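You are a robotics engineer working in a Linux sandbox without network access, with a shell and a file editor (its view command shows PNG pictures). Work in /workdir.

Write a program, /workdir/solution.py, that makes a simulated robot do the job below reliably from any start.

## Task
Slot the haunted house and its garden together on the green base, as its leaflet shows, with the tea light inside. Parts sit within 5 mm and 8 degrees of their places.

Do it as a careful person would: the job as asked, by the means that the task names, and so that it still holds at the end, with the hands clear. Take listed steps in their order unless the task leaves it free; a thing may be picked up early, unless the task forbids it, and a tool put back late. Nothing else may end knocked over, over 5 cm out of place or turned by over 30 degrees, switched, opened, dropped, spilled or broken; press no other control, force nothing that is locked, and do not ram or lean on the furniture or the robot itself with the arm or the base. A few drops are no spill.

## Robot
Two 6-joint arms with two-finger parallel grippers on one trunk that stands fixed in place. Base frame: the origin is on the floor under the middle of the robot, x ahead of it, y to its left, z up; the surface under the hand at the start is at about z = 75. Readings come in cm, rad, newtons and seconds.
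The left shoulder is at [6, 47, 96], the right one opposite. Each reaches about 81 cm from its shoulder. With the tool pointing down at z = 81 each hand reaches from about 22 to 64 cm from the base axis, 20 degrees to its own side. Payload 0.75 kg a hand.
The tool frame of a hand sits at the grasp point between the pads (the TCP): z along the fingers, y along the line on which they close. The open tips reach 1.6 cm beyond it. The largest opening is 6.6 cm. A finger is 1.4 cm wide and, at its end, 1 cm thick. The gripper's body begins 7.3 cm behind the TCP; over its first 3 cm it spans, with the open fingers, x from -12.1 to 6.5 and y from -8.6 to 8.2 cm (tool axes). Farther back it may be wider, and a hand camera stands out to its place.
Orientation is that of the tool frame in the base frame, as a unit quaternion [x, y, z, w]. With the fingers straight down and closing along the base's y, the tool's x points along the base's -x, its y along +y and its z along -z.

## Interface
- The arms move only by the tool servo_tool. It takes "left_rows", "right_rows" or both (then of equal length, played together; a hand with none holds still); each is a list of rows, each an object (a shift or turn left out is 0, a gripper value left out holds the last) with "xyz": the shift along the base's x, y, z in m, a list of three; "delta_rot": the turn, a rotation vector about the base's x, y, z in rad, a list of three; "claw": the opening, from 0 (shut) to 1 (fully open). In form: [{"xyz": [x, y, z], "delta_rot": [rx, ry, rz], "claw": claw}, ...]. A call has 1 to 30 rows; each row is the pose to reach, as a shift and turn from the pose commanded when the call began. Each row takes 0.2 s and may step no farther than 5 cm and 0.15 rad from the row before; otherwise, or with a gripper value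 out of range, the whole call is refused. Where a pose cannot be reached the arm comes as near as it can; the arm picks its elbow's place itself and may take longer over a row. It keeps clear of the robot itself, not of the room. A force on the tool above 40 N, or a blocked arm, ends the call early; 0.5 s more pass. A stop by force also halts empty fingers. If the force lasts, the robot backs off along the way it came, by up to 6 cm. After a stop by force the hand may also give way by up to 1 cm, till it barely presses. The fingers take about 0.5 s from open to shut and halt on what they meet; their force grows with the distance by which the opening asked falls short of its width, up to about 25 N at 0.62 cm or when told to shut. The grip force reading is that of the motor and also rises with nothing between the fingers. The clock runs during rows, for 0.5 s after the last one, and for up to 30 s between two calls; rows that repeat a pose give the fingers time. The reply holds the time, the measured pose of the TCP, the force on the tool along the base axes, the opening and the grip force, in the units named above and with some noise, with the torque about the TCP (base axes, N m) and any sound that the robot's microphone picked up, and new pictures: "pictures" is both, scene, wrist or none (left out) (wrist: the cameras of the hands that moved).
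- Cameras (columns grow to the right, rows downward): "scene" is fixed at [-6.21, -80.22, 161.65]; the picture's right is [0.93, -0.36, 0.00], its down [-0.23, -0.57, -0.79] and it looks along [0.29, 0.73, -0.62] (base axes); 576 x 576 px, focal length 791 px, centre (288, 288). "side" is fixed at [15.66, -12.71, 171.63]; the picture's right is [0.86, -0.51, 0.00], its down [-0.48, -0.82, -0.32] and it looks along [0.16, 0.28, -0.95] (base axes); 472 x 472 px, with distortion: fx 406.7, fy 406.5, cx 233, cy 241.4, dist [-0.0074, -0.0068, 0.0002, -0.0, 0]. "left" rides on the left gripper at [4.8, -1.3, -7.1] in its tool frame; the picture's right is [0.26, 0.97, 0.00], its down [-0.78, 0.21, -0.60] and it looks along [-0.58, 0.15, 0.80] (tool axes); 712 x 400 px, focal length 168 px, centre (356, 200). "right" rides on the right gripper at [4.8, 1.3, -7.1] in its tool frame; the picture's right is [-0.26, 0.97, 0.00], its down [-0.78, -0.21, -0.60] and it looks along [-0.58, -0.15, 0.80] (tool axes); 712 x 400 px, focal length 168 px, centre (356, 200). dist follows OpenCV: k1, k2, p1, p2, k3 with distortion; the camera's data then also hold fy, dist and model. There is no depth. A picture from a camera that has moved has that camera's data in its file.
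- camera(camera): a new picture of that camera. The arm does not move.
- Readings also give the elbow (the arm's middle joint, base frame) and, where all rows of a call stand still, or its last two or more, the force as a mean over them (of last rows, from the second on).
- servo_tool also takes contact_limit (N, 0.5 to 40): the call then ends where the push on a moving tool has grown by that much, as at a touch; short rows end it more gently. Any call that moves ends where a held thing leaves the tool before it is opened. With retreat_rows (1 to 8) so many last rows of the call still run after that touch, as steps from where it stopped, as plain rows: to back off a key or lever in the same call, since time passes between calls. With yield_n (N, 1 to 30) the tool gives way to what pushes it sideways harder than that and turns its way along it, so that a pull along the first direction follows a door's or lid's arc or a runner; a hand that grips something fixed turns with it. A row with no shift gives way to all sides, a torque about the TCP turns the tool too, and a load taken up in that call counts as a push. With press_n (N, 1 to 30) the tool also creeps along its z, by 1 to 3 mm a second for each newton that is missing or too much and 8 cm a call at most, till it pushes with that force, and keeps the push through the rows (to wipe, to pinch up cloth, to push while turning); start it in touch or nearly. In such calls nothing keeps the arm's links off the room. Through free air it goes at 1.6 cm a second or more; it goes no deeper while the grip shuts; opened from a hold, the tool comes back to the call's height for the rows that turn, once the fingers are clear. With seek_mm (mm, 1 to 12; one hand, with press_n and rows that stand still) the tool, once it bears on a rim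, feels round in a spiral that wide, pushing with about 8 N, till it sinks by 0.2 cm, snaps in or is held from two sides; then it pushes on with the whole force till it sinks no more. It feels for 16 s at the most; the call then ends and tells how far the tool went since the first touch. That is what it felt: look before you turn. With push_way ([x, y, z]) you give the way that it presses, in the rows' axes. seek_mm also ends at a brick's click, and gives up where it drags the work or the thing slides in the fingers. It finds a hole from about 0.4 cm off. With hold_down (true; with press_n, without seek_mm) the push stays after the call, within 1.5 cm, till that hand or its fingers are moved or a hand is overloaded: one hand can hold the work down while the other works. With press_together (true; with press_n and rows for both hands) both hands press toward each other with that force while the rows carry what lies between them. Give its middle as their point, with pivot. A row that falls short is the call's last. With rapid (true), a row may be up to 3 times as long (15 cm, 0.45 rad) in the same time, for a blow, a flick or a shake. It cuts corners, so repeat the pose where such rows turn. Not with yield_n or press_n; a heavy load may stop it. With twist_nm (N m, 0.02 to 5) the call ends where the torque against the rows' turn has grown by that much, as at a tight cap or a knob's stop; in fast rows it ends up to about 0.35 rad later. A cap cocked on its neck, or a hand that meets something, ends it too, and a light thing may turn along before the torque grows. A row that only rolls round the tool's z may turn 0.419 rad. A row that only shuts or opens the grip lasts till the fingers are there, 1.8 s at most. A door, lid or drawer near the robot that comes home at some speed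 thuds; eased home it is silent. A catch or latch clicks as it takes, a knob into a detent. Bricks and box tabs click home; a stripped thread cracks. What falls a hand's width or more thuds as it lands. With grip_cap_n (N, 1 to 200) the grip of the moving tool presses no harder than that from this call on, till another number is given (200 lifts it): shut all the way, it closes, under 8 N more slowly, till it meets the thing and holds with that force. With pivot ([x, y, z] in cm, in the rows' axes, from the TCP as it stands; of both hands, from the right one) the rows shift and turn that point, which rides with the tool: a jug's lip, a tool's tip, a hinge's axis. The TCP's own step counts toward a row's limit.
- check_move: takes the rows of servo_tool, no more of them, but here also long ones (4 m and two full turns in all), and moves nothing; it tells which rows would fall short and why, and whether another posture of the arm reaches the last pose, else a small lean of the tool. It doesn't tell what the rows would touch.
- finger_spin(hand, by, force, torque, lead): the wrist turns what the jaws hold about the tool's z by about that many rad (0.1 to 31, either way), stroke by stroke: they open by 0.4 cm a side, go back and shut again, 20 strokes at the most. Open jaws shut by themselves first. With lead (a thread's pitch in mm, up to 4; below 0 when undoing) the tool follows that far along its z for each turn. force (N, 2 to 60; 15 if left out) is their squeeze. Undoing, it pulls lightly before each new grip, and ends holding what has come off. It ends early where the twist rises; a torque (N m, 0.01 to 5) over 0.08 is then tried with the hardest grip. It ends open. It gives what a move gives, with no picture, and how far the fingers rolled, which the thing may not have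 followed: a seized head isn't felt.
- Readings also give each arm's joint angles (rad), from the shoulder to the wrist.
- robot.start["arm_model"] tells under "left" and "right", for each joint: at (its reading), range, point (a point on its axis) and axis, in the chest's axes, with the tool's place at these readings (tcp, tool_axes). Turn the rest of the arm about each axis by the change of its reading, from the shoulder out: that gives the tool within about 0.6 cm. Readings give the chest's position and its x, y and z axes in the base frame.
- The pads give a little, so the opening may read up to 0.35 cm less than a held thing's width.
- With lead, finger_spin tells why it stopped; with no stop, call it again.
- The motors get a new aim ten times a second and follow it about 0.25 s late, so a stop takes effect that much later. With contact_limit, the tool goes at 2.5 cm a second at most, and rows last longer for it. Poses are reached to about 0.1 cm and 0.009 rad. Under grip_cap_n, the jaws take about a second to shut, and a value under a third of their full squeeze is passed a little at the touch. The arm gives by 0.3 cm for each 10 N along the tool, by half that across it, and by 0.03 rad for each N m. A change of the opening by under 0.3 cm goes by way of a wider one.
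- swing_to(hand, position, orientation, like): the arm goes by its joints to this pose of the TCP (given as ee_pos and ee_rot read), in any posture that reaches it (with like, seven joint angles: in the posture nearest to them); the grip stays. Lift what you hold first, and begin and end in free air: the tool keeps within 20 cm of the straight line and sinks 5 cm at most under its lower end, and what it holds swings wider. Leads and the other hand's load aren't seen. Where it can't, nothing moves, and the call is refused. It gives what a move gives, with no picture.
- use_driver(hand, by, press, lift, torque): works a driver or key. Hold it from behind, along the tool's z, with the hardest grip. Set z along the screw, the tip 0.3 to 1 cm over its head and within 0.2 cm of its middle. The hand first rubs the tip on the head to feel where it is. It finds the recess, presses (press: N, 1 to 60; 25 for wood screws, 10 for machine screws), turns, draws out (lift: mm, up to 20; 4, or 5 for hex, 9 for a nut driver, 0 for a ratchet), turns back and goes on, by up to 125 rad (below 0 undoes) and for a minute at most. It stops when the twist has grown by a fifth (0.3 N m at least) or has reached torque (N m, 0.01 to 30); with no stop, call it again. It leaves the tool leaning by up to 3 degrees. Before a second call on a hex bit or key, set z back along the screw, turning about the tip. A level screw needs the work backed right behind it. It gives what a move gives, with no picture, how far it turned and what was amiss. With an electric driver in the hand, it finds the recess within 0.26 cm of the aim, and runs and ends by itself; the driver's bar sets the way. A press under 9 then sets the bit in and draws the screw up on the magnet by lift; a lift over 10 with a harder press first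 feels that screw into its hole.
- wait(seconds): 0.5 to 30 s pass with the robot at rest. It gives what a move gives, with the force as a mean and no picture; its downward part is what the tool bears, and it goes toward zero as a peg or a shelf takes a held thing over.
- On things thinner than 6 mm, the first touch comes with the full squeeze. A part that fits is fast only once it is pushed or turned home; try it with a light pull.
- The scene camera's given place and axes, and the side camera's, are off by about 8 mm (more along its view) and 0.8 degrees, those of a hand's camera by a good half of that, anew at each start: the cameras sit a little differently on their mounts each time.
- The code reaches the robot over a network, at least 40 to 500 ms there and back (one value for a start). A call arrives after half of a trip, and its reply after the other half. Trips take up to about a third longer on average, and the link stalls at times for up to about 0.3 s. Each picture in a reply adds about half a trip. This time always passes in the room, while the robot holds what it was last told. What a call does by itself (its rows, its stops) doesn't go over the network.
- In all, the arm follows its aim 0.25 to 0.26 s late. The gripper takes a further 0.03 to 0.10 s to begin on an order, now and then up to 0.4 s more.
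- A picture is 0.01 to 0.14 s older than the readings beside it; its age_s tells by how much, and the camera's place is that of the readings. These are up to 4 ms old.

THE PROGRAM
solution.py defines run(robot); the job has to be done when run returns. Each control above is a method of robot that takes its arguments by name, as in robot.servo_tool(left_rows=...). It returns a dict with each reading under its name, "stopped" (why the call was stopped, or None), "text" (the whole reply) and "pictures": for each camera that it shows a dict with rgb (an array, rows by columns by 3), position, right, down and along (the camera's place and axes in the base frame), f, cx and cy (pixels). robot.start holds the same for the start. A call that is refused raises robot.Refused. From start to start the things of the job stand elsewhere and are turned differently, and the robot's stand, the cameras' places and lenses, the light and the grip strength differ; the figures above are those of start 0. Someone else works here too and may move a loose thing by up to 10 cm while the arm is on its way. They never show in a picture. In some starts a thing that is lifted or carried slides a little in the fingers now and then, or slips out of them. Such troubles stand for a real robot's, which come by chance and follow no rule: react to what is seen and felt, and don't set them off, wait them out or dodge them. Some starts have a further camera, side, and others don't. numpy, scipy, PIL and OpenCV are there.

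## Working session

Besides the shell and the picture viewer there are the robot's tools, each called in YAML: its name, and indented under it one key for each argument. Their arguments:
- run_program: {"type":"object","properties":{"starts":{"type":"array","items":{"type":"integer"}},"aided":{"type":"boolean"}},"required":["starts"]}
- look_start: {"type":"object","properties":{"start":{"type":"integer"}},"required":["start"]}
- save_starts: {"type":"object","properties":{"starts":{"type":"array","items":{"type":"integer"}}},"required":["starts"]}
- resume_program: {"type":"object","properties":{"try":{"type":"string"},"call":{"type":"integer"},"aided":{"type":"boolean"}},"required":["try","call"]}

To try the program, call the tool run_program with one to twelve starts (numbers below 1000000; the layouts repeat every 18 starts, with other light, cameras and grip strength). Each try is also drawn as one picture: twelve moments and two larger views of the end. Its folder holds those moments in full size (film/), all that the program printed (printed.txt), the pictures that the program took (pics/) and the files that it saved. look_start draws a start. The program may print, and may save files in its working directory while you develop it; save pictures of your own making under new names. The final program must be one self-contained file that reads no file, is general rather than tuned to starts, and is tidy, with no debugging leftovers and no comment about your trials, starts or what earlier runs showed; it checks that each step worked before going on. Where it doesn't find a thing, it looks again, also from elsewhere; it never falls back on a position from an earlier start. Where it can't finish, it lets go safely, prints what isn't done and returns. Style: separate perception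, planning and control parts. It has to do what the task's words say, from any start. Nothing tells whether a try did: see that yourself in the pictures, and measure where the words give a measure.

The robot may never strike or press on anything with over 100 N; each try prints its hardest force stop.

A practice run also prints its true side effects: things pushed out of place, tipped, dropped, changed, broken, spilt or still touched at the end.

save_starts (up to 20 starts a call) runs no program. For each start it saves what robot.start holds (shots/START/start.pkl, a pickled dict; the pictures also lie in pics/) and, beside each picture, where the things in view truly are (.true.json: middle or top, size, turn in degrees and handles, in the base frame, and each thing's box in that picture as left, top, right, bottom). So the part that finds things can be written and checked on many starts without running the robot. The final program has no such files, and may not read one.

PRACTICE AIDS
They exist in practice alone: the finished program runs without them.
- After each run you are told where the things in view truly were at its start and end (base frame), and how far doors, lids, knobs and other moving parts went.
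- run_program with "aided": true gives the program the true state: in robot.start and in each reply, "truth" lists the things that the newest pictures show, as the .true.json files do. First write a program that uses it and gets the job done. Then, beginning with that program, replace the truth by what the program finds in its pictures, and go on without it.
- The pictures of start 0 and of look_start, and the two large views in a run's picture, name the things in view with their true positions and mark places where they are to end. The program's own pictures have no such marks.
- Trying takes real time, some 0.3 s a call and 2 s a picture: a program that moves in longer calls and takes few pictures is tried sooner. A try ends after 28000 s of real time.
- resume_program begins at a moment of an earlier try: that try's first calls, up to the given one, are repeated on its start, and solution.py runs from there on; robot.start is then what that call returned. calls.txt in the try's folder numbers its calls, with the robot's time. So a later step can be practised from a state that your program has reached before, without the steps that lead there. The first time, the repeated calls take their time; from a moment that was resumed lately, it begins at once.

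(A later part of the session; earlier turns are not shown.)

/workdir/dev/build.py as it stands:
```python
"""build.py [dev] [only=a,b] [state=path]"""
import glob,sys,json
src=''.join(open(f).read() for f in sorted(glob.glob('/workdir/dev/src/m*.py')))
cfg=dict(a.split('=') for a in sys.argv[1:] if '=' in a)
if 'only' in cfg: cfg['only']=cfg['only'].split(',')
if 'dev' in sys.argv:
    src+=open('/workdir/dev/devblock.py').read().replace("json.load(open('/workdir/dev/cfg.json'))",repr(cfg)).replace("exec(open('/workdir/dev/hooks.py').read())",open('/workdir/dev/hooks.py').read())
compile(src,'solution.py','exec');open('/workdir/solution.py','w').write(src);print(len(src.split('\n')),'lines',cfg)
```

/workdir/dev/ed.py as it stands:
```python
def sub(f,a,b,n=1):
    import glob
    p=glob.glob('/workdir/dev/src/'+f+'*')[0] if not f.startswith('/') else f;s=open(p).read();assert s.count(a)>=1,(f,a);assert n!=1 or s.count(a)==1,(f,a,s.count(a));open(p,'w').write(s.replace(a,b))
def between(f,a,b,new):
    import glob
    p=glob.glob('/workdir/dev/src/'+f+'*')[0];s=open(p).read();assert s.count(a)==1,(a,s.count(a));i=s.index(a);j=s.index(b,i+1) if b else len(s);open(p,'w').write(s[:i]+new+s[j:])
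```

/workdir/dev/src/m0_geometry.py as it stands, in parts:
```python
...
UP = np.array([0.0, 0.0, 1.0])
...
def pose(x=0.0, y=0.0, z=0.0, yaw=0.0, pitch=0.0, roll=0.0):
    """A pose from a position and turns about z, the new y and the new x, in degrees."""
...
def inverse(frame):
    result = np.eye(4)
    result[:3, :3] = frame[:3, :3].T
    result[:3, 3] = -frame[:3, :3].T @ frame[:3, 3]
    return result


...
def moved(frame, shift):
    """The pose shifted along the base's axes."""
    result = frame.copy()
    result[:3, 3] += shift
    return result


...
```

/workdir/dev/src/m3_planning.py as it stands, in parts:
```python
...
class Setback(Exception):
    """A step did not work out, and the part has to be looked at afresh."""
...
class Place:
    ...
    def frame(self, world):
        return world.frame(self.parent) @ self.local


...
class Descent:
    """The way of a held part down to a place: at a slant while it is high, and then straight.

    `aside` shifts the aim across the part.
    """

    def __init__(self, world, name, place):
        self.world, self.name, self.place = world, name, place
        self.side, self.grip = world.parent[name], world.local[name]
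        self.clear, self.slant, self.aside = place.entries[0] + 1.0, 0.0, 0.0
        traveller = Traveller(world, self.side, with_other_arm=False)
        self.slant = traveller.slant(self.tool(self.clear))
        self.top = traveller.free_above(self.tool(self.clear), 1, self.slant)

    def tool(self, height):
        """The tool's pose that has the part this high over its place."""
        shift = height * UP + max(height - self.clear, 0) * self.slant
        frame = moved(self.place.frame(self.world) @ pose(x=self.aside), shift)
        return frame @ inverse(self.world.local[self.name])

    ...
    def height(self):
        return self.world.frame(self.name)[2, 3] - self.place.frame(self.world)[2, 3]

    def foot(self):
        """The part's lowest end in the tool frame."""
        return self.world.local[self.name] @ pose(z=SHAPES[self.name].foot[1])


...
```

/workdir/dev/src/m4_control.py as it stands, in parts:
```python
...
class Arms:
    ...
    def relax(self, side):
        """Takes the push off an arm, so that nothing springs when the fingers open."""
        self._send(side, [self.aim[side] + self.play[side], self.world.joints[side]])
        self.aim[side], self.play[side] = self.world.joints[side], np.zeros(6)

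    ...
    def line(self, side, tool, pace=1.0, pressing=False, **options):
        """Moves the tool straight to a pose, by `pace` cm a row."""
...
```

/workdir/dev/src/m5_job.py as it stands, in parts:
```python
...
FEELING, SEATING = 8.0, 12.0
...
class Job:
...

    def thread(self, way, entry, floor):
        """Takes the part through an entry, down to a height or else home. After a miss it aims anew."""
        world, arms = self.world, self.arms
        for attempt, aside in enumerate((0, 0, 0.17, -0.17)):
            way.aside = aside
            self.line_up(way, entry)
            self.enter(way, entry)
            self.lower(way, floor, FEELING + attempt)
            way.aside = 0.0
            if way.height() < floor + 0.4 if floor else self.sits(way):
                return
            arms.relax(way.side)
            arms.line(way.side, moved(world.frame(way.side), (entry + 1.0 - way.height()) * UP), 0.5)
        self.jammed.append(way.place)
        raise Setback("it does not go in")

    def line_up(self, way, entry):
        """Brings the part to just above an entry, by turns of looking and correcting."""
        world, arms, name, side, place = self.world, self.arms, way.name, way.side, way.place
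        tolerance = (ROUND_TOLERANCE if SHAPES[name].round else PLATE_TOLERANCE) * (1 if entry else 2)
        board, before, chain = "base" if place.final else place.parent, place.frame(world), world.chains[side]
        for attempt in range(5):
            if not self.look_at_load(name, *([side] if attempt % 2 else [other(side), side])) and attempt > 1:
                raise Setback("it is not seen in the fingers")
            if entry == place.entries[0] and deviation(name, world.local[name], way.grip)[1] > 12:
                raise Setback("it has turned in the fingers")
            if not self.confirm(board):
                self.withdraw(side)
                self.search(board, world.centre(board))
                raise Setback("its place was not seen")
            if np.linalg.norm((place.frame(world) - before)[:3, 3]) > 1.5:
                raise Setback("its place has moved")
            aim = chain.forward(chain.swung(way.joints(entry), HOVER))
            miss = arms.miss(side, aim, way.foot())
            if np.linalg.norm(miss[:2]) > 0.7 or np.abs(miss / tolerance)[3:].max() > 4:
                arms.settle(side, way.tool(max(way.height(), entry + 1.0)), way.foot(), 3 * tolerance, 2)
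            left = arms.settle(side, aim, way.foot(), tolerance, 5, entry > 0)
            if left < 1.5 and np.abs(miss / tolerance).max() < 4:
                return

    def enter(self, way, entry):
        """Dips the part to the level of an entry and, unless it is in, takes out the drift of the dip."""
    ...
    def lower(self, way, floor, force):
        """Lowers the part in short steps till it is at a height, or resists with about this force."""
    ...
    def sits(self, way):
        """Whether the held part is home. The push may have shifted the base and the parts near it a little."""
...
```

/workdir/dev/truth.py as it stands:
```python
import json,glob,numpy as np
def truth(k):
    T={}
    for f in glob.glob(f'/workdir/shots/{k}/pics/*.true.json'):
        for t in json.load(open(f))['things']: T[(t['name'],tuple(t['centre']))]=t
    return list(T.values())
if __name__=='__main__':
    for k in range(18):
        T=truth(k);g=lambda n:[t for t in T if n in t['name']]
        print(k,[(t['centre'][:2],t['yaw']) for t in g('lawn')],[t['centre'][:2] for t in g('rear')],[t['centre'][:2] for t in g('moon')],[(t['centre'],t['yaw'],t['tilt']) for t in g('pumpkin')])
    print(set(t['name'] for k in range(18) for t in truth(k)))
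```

```bash
cd /workdir && f(){ awk "/===== $2/{p=1;print;next} /=====/{p=0} p" runs/039_start$1/trace.txt | grep -E "take|put|^[a-z]|enter|lower|sits|tip" | sed -E 's/look.* F \(([^)]*)\)  in base/F \1/; s/\[\(.*//' | cut -c1-150; }; f 89 gravestone; f 95 ghost;  f 88 gravestone | grep -E "take|put"
```

```text
[423 806s] take gravestone left lean 36 pinch [0. 0. 2.] at [40.76 -9.97 76.48] tilt 0 -> base True
[436 831s]    F 48, 0.79 [  2.43 -21.31   3.94] [ 0.48 -0.09  0.8 ] tip [-0.03  0.29  1.98] lean 36 True 
[436 831s] put gravestone left base True [-2.8 10.   0. ]
[440 846s]    F 55, 0.81 [-2.7  10.34  5.15] [-1.37  0.13  0.32] tip [0.   0.06 1.82] lean 35 True 
[443 852s]    F 53, 0.81 [-2.7   9.89  1.18] [ 0.   -0.1   0.24] tip [-0.01  0.13  1.92] lean 35 True 
[445 855s]   enter -> gravestone e 1.0 aside 0 h 1.00 off [0.03 0.1 ] F 6.0
[447 857s]   lower gravestone floor None force 8.0: 0.89(6) 0.89(8)
[448 858s]    F 47, 0.83 [-2.8  10.07  0.63] [0.7  0.23 0.09] tip [-0.    0.05  1.82] lean 36 True 
[448 858s]   sits -> False h 0.63 [0.63 0.74] [0.   0.07 0.63]
[451 863s]    F 54, 0.81 [-2.82 10.01  2.02] [-0.18  0.4  -0.28] tip [0.   0.04 1.87] lean 35 True 
[456 870s]   enter -> gravestone e 1.0 aside 0 h 1.05 off [-0.06 -0.11] F -3.5
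[457 871s]   lower gravestone floor None force 9.0: 1.06(10)
[458 872s]    F 47, 0.83 [-2.6   9.82  1.02] [0.28 0.45 0.04] tip [0.   0.04 1.85] lean 35 True 
[458 872s]   sits -> False h 1.02 [1.06 0.53] [ 0.2  -0.18  1.02]
[461 876s]    F 44, 0.83 [-2.7   9.82  2.03] [ 0.13  0.35 -0.34] tip [0.   0.04 1.85] lean 35 True 
[465 881s]    F 55, 0.85 [-2.27  9.91  1.73] [-0.51 -0.53 -1.03] tip [-0.    0.09  1.86] lean 35 True 
[472 889s]   enter -> gravestone e 1.0 aside 0.17 h 1.03 off [-0.04 -0.08] F 3.8
[473 890s]   lower gravestone floor None force 10.0: 1.00(14)
[474 891s]    F 42, 0.78 [-2.47 10.1   1.02] [-0.76  2.04 -0.08] tip [0.01 0.06 1.84] lean 35 True 
[474 891s]   sits -> False h 1.02 [1.09 2.18] [0.33 0.1  1.02]
[477 895s]    F 53, 0.82 [-2.44 10.18  1.88] [-1.32  2.   -0.07] tip [0.   0.03 1.84] lean 35 True 
[483 903s]   enter -> gravestone e 1.0 aside -0.17 h 0.97 off [-0.   -0.04] F 6.3
[487 906s]   lower gravestone floor None force 11.0: 0.94(8) 0.27(3) -0.03(12) 0.02(14)
[488 907s]    F 45, 0.74 [-2.76  9.94  0.07] [ 0.57  1.77 -0.84] tip [0.01 0.04 1.81] lean 35 True 
[488 907s]   sits -> True h 0.07 [0.13 2.04] [ 0.04 -0.06  0.07]
[283 675s] take ghost right lean 18 pinch [0.  0.  3.6] at [ 50.83 -18.07  76.44] tilt 0 -> base True
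[295 695s]    F 94, 0.81 [  7.71 -30.06   4.49] [-0.53  0.04  0.78] tip [-0.01 -0.08  3.56] lean 18 True 
[295 695s] put ghost right base True [  1.  -10.3   0. ]
[299 709s]    F 89, 0.85 [  0.82 -10.16   3.62] [-0.   -0.2   0.45] tip [0.   0.07 3.34] lean 18 True 
[303 716s]    F 91, 0.84 [  1.05 -10.27   1.22] [ 1.04  0.56 -0.07] tip [-0.    0.05  3.39] lean 18 True 
[309 722s]   enter -> ghost e 1.0 aside 0 h 0.91 off [-0.03  0.04] F 0.3
[313 725s]   lower ghost floor None force 8.0: 0.86(5) 0.87(6) 0.71(7) 0.65(8)
[314 726s]    F 87, 0.8 [  1.04 -10.12   0.87] [ 2.5   0.51 -0.15] tip [0.   0.04 3.31] lean 17 True 
[314 726s]   sits -> False h 0.87 [0.87 2.55] [0.04 0.18 0.87]
[317 732s]    F 88, 0.85 [  1.14 -10.19   1.83] [ 2.16  0.16 -0.07] tip [0.   0.07 3.32] lean 17 True 
[323 738s]    F 87, 0.85 [  1.16 -10.     1.43] [2.04 0.31 0.02] tip [-0.    0.05  3.38] lean 17 True 
[326 742s]   enter -> ghost e 1.0 aside 0 h 1.04 off [-0.06  0.11] F -0.1
[327 743s]   lower ghost floor None force 9.0: 1.02(8)
[328 743s]    F 92, 0.83 [  1.23 -10.25   1.08] [ 1.    0.47 -0.26] tip [0.   0.06 3.34] lean 18 True 
[328 743s]   sits -> False h 1.08 [1.11 1.13] [0.23 0.05 1.08]
[331 748s]    F 92, 0.83 [  1.29 -10.18   1.92] [ 1.19  0.12 -0.4 ] tip [-0.    0.07  3.33] lean 18 True 
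[334 753s]   enter -> ghost e 1.0 aside 0.17 h 1.12 off [-0.09  0.  ] F 1.9
[336 755s]   lower ghost floor None force 10.0: 1.09(8) 1.09(9)
[337 755s]    F 88, 0.84 [  1.31 -10.22   1.08] [ 1.03  0.22 -0.26] tip [0.   0.07 3.33] lean 18 True 
[337 755s]   sits -> False h 1.08 [1.13 1.08] [0.31 0.08 1.08]
[340 760s]    F 83, 0.85 [  1.47 -10.18   1.85] [ 0.59  0.24 -0.44] tip [-0.    0.07  3.34] lean 18 True 
[346 767s]    F 92, 0.83 [  1.08 -10.15   1.46] [ 1.07  0.6  -0.24] tip [-0.    0.05  3.39] lean 18 True 
[349 771s]   enter -> ghost e 1.0 aside -0.17 h 1.02 off [ 0.05 -0.04] F -1.0
[355 776s]   lower ghost floor None force 11.0: 0.33(2) -0.03(3) -0.03(7) -0.06(10) -0.04(10) -0.03(12)
[356 777s]    F 79, 0.81 [  1.06 -10.24   0.04] [0.52 0.9  0.25] tip [0.01 0.08 3.34] lean 19 True 
[356 777s]   sits -> True h 0.04 [0.11 1.07] [0.06 0.06 0.04]
[520 979s] take gravestone right lean 0 pinch [0. 0. 2.] at [45.85 -9.96 76.42] tilt 0 -> base False
[534 1006s] put gravestone right base False [-7.4 -7.8 -0. ]
[556 1046s] take gravestone left lean 0 pinch [0. 0. 2.] at [36.55  0.78 76.42] tilt 0 -> base False
[568 1073s] put gravestone left base False [-7.4  7.8  0. ]
[586 1108s] take gravestone left lean 26 pinch [0. 0. 2.] at [36.33 16.16 76.44] tilt 1 -> base True
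[597 1126s] put gravestone left base True [-2.8 10.   0. ]
```

```bash
cd /workdir && python3 - <<'EOF'
import sys;sys.path.insert(0,'dev')
from ed import *
between('m5','    def thread(self, way, entry, floor):','    def line_up(','''    def thread(self, way, entry, floor):
        """Takes the part through an entry, down to a height or else home. It aims off against its misses."""
        world, arms, strays = self.world, self.arms, [np.zeros(2)]
        for attempt, probe in enumerate((0, 0, 0, 0.17, -0.17)):
            way.aside = aside = [probe, 0] - np.mean(strays, axis=0)
            self.line_up(way, entry)
            self.enter(way, entry)
            self.lower(way, floor, FEELING + attempt)
            way.aside = (0.0, 0.0)
            if floor and way.height() < floor + 0.4 or self.sits(way):
                return
            strays.append(np.clip(way.stray() - aside, -0.35, 0.35))
            arms.relax(way.side)
            arms.line(way.side, moved(world.frame(way.side), (entry + 1.0 - way.height()) * UP), 0.5)
        self.jammed.append(way.place)
        raise Setback("it does not go in")

''')
sub('m3','''    `aside` shifts the aim across the part.''','''    `aside` shifts the aim along the x and y of the place.''')
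sub('m3','place.entries[0] + 1.0, 0.0, 0.0','place.entries[0] + 1.0, 0.0, (0.0, 0.0)')
sub('m3','pose(x=self.aside)','pose(*self.aside)')
sub('m3','''    def foot(self):
''','''    def stray(self):
        """How far the part's lowest end stands off along the x and y of the place."""
        return (inverse(self.place.frame(self.world)) @ self.world.frame(self.side) @ self.foot())[:2, 3]

    def foot(self):
''')
EOF
grep -n "def pose" -A8 dev/src/m0*.py; awk 'length>120' dev/src/*.py; cat dev/fake.py | head -70
```

```text
30:def pose(x=0.0, y=0.0, z=0.0, yaw=0.0, pitch=0.0, roll=0.0):
31-    """A pose from a position and turns about z, the new y and the new x, in degrees."""
32-    result = np.eye(4)
33-    result[:3, 3] = x, y, z
34-    if yaw or pitch or roll:
35-        result[:3, :3] = Rotation.from_euler("ZYX", [yaw, pitch, roll], degrees=True).as_matrix()
36-    return result
37-
38-
"""kinematic stand-in: no pictures; the world is its own truth"""
import sys;sys.path.insert(0,'dev')
import eng
from eng import *
from truth import truth
model=pickle.load(open('/workdir/dev/model.pkl','rb'))
class Fake:
    class Refused(Exception): pass
    def __init__(s,k):
        s.start=pickle.load(open(f'shots/{k}/start.pkl','rb'));s.start['arm_model']=model
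        s.ch={a:Chain(model[a],np.array([0,0,96.])) for a in SIDES}
        s.q={a:np.array(s.start[a+'_joint angles'])[Chain.JOINTS] for a in SIDES};s.c={a:s.q[a].copy() for a in SIDES}
        s.gap={a:6.6 for a in SIDES};s.calls=0;s.rows=0;s.pics=0;s.job=None;s.minclear=9;s.floor=None
    def servo_tool(s,pictures=None,contact_limit=None,**rows):
        s.calls+=1;w=s.job.world
        for key,rs in rows.items():
            a=key[:-5];T0=s.ch[a].forward(s.c[a]);last=T0;assert 1<=len(rs)<=30;s.rows+=len(rs)
            for r in rs:
                T=moved(T0,100*np.array(r['xyz']));T[:3,:3]=Rotation.from_rotvec(r.get('delta_rot',[0,0,0])).as_matrix()@T0[:3,:3]
                st=to_twist(inverse(last)@T);assert np.linalg.norm(st[:3])<5 and np.linalg.norm(st[3:])<.15,st;last=T
                c=s.ch[a].solve(T);assert c is not None
                if np.abs(c-s.c[a]).max()>.5: print('   JUMP',a,c,s.c[a])
                s.c[a]=c;q=np.clip(s.q[a],c-DEAD_BAND,c+DEAD_BAND)
                n=w.held(a)
                if n and s.floor is not None and (z1:=(s.ch[a].forward(q)@w.local[n])[2,3])<s.floor-.05:
                    z0=(s.ch[a].forward(s.q[a])@w.local[n])[2,3];s.q[a]=s.q[a]+np.clip((z0-s.floor)/(z0-z1),0,1)*(q-s.q[a])
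                else: s.q[a]=q
                if 'claw' in r: s.gap[a]=r['claw']*6.6 if r['claw']>0 else s.width
            if pictures: s.pics+=1
        rep={'stopped':None,'text':'','pictures':{a:None for a in SIDES}}
        for a in SIDES: rep[a+'_wrist_force']=[0,0,np.clip(2+12*(s.ch[a].forward(s.q[a])-s.ch[a].forward(np.clip(s.q[a],s.c[a]-DEAD_BAND,s.c[a]+DEAD_BAND)))[2,3],-3,30)];rep[a+'_joint angles']=np.insert(s.q[a],2,0);rep[a+'_finger_gap']=s.gap[a]
        return rep
def layout(k):
    T=truth(k);g=lambda n:[t for t in T if n in t['name']];L={}
    l=g('lawn')[0];L['base']=pose(*l['centre'][:2],76.5,yaw=l['yaw']+90)
    L['wall rack']=pose(g('rear')[0]['centre'][0]-10.5,g('rear')[0]['centre'][1],76.5);L['garden rack']=G=pose(g('moon')[0]['centre'][0]-8.8,g('moon')[0]['centre'][1],76.5)
    L['roof']=pose(l['centre'][0]+16,l['centre'][1]+4,75+EAVES,yaw=90+l['yaw']+90)
    L['tea light']=pose(G[0,3]+8,G[1,3]+15,75)
    for n,p in zip(('first pumpkin','second pumpkin'),sorted(g('pump'),key=lambda p:np.hypot(p['centre'][0]-6,p['centre'][1]-47))):
        tip=0 if p['tilt']<10 else 48 if p['tilt']<80 else 110
        L[n]=moved(resting(SHAPES[n],tip,p['yaw']),[*p['centre'][:2],75])
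    return L
def layall(w,n,T):
    r=contents(w,n);lay(w,n,T)
    for p,pl in r.items(): w.put(p,n,pl,IN_SLOT)
def main(k):
    R=Fake(k);J=Job(R);R.job=J;L=layout(k);w=J.world
    eng.track=lambda *a:Sighting(50,1)
    def find(world,views,name,around=None,guesses=(),least=0,decoys=()):
        if name not in world.local: layall(world,name,L[name])
        return True
    eng.find=find;eng.fit_mount=lambda *a:True
    put0=Job.put;take0=Job.take
    def put(name,place):
        side=w.parent[name]
        R.floor=place.frame(w)[2,3];T=place.frame(w)@inverse(w.local[name]);q=w.chains[side].solve(T);print(f'   put {name} {side}','clear',Obstacles(w,side,name,False).clearances(q,opening(name,inverse(w.local[name]),True)),'lean %.0f'%angle_between(T[:3,2],-UP),T[:3,3],T[:3,0],place.parent,place.final,'' if place.final else place.local[:3,3])
        try: put0(J,name,place)
        finally: R.floor=None
        L[name]=w.frame(name)
    def take(name,tr):
        R.width=hold_of(name,tr.grip).width;T=tr.source@tr.grip
        print(f'   take {name} {tr.side} lean {angle_between(T[:3,2],-UP):.0f} stretch {stretch(w.chains[tr.side],T):.2f}',w.chains[tr.side].solve(T),'pinch',apply(tr.grip,TIP))
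        take0(J,name,tr)
    J.put=put;J.take=take
    t=time.time();fit0=J.fit
    def fit(n,*a,**kw):
        t1=time.time();c=R.calls,R.rows,R.pics
        ok=fit0(n,*a,**kw);print(k,n,ok,'cpu %.1f'%(time.time()-t1),'calls',R.calls-c[0],'rows',R.rows-c[1],'pics',R.pics-c[2],flush=True)
        return ok
    J.fit=fit;J.run()
```

```bash
cd /workdir && (python3 dev/fake.py 5 > dev/o1.txt 2>&1 & python3 dev/fake.py 6 > dev/o2.txt 2>&1; wait); grep -E "forked|moon|pumpkin|gate|Not|All|Error|JUMP|: " dev/o1.txt | cut -c1-170; echo; grep -E "forked|moon|pumpkin|gate|Not|All|Error|JUMP|: " dev/o2.txt | cut -c1-170
```

```text
   take forked tree right lean 9 stretch 0.97 [ 0.59  0.98  0.7   0.13  1.37 -1.  ] pinch [0.   1.75 6.3 ]
   put forked tree right clear [6.21 9.1  3.33] lean 9 [35.2   2.51 84.46] [ 0.   -0.99 -0.16] base False [-7.4 -7.8  0. ]
   take forked tree left lean 9 stretch 0.82 [ 0.94  0.66  1.42  0.11  0.94 -0.7 ] pinch [0.  0.  3.4]
   put forked tree left clear [ 3.31 15.67  1.36] lean 9 [46.9  21.93 81.55] [-0.    0.99 -0.16] base True 
5 forked tree True cpu 9.9 calls 56 rows 260 pics 18
   put tall tree left clear [ 6.7  16.25  1.41] lean 9 [49.7  22.   84.84] [-0.99  0.    0.16] forked tree True 
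   take moon right lean 27 stretch 0.95 [ 0.42  1.01  0.84  0.47  1.13 -1.32] pinch [0.  0.  2.7]
   put moon right clear [ 2.47 16.06  2.44] lean 27 [49.    1.25 80.8 ] [ 0.   -0.89 -0.45] base True 
5 moon True cpu 3.2 calls 26 rows 86 pics 9
   take first pumpkin right lean 43 stretch 0.93 [ 0.52  1.07  0.94  0.57  0.49 -0.95] pinch [-0.06  0.48  0.96]
   put first pumpkin right clear [0.61 7.97 2.31] lean 26 [36.84  0.37 78.78] [0.42 0.79 0.44] base False [ -5.47 -11.71   0.66]
   take first pumpkin left lean 3 stretch 0.91 [ 0.97  0.89  1.07  0.03  1.14 -0.62] pinch [0.   0.35 0.75]
   put first pumpkin left clear [0.4  0.81 1.62] lean 45 [37.67 16.2  78.15] [ 0.71 -0.    0.71] base True 
5 first pumpkin True cpu 49.8 calls 60 rows 320 pics 23
   take second pumpkin right lean 23 stretch 0.95 [0.28 1.08 0.8  0.34 1.01 1.64] pinch [ 0.   -0.23  0.65]
   put second pumpkin right clear [0.45 9.3  1.41] lean 27 [38.52  6.75 78.79] [-0.86 -0.23 -0.45] base True 
5 second pumpkin True cpu 6.0 calls 35 rows 200 pics 12
   take gate right lean 36 stretch 0.83 [0.5  0.77 1.38 0.78 0.82 1.57] pinch [0.  0.  2.9]
   put gate right clear [2.63 9.1  1.42] lean 36 [35.2  10.72 80.53] [0.   0.81 0.59] base True 
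5 gate True cpu 4.0 calls 28 rows 114 pics 9
All parts are in their places.

   take forked tree left lean 18 stretch 0.93 [ 0.94  0.93  0.94  0.21  1.03 -0.72] pinch [0.  0.  3.4]
   put forked tree left clear [3.23 6.61 2.82] lean 18 [32.7  26.66 81.54] [ 0.    0.95 -0.31] base True 
6 forked tree True cpu 4.1 calls 30 rows 186 pics 9
   put tall tree left clear [ 6.58 15.59  1.42] lean 27 [35.95 26.5  84.59] [-0.89 -0.    0.45] forked tree True 
   take moon right lean 9 stretch 0.93 [ 0.84  0.92  0.96 -0.11  1.38 -0.71] pinch [0.  0.  2.7]
   put moon right clear [2.62 8.7  2.66] lean 9 [34.8   5.63 80.75] [0.   0.99 0.16] base True 
6 moon True cpu 4.2 calls 29 rows 151 pics 9
   take first pumpkin right lean 32 stretch 0.80 [ 1.04  0.77  1.48  0.55  1.2  -2.1 ] pinch [-0.06 -0.48  0.96]
   put first pumpkin right clear [ 0.57 14.73  4.51] lean 26 [ 41.32 -10.65  79.06] [ 0.42 -0.79 -0.44] garden rack False [ 6.7  -2.24  0.66]
   take first pumpkin left lean 39 stretch 0.94 [ 0.9   1.05  0.91  0.63  0.72 -1.06] pinch [0.   0.08 0.61]
   put first pumpkin left clear [ 0.51  1.57 -0.03] lean 9 [24.05 20.82 78.64] [ 0.95 -0.26  0.16] base True 
6 first pumpkin True cpu 132.2 calls 61 rows 357 pics 23
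   take second pumpkin right lean 9 stretch 0.70 [ 0.76  0.55  1.79 -0.02  0.96 -0.1 ] pinch [0.   0.08 0.61]
   put second pumpkin right clear [0.53 1.6  0.29] lean 9 [24.01 11.17 78.66] [0.95 0.26 0.16] base True 
6 second pumpkin True cpu 33.6 calls 33 rows 174 pics 12
   take gate right lean 27 stretch 0.72 [0.84 0.54 1.74 0.6  0.57 1.95] pinch [0.  0.  3.3]
   put gate right clear [3.08 0.31 0.38] lean 27 [21.   15.44 81.09] [-0.    0.89  0.45] base True 
6 gate True cpu 9.8 calls 28 rows 120 pics 9
All parts are in their places.
```

```bash
cd /workdir && python3 dev/build.py dev && mkdir -p dev/bak/src14 && cp dev/src/*.py dev/bak/src14/ && df -h /workdir | tail -1
```

```text
2826 lines {}
/dev/vda        252G   18G   64G  22% /
```

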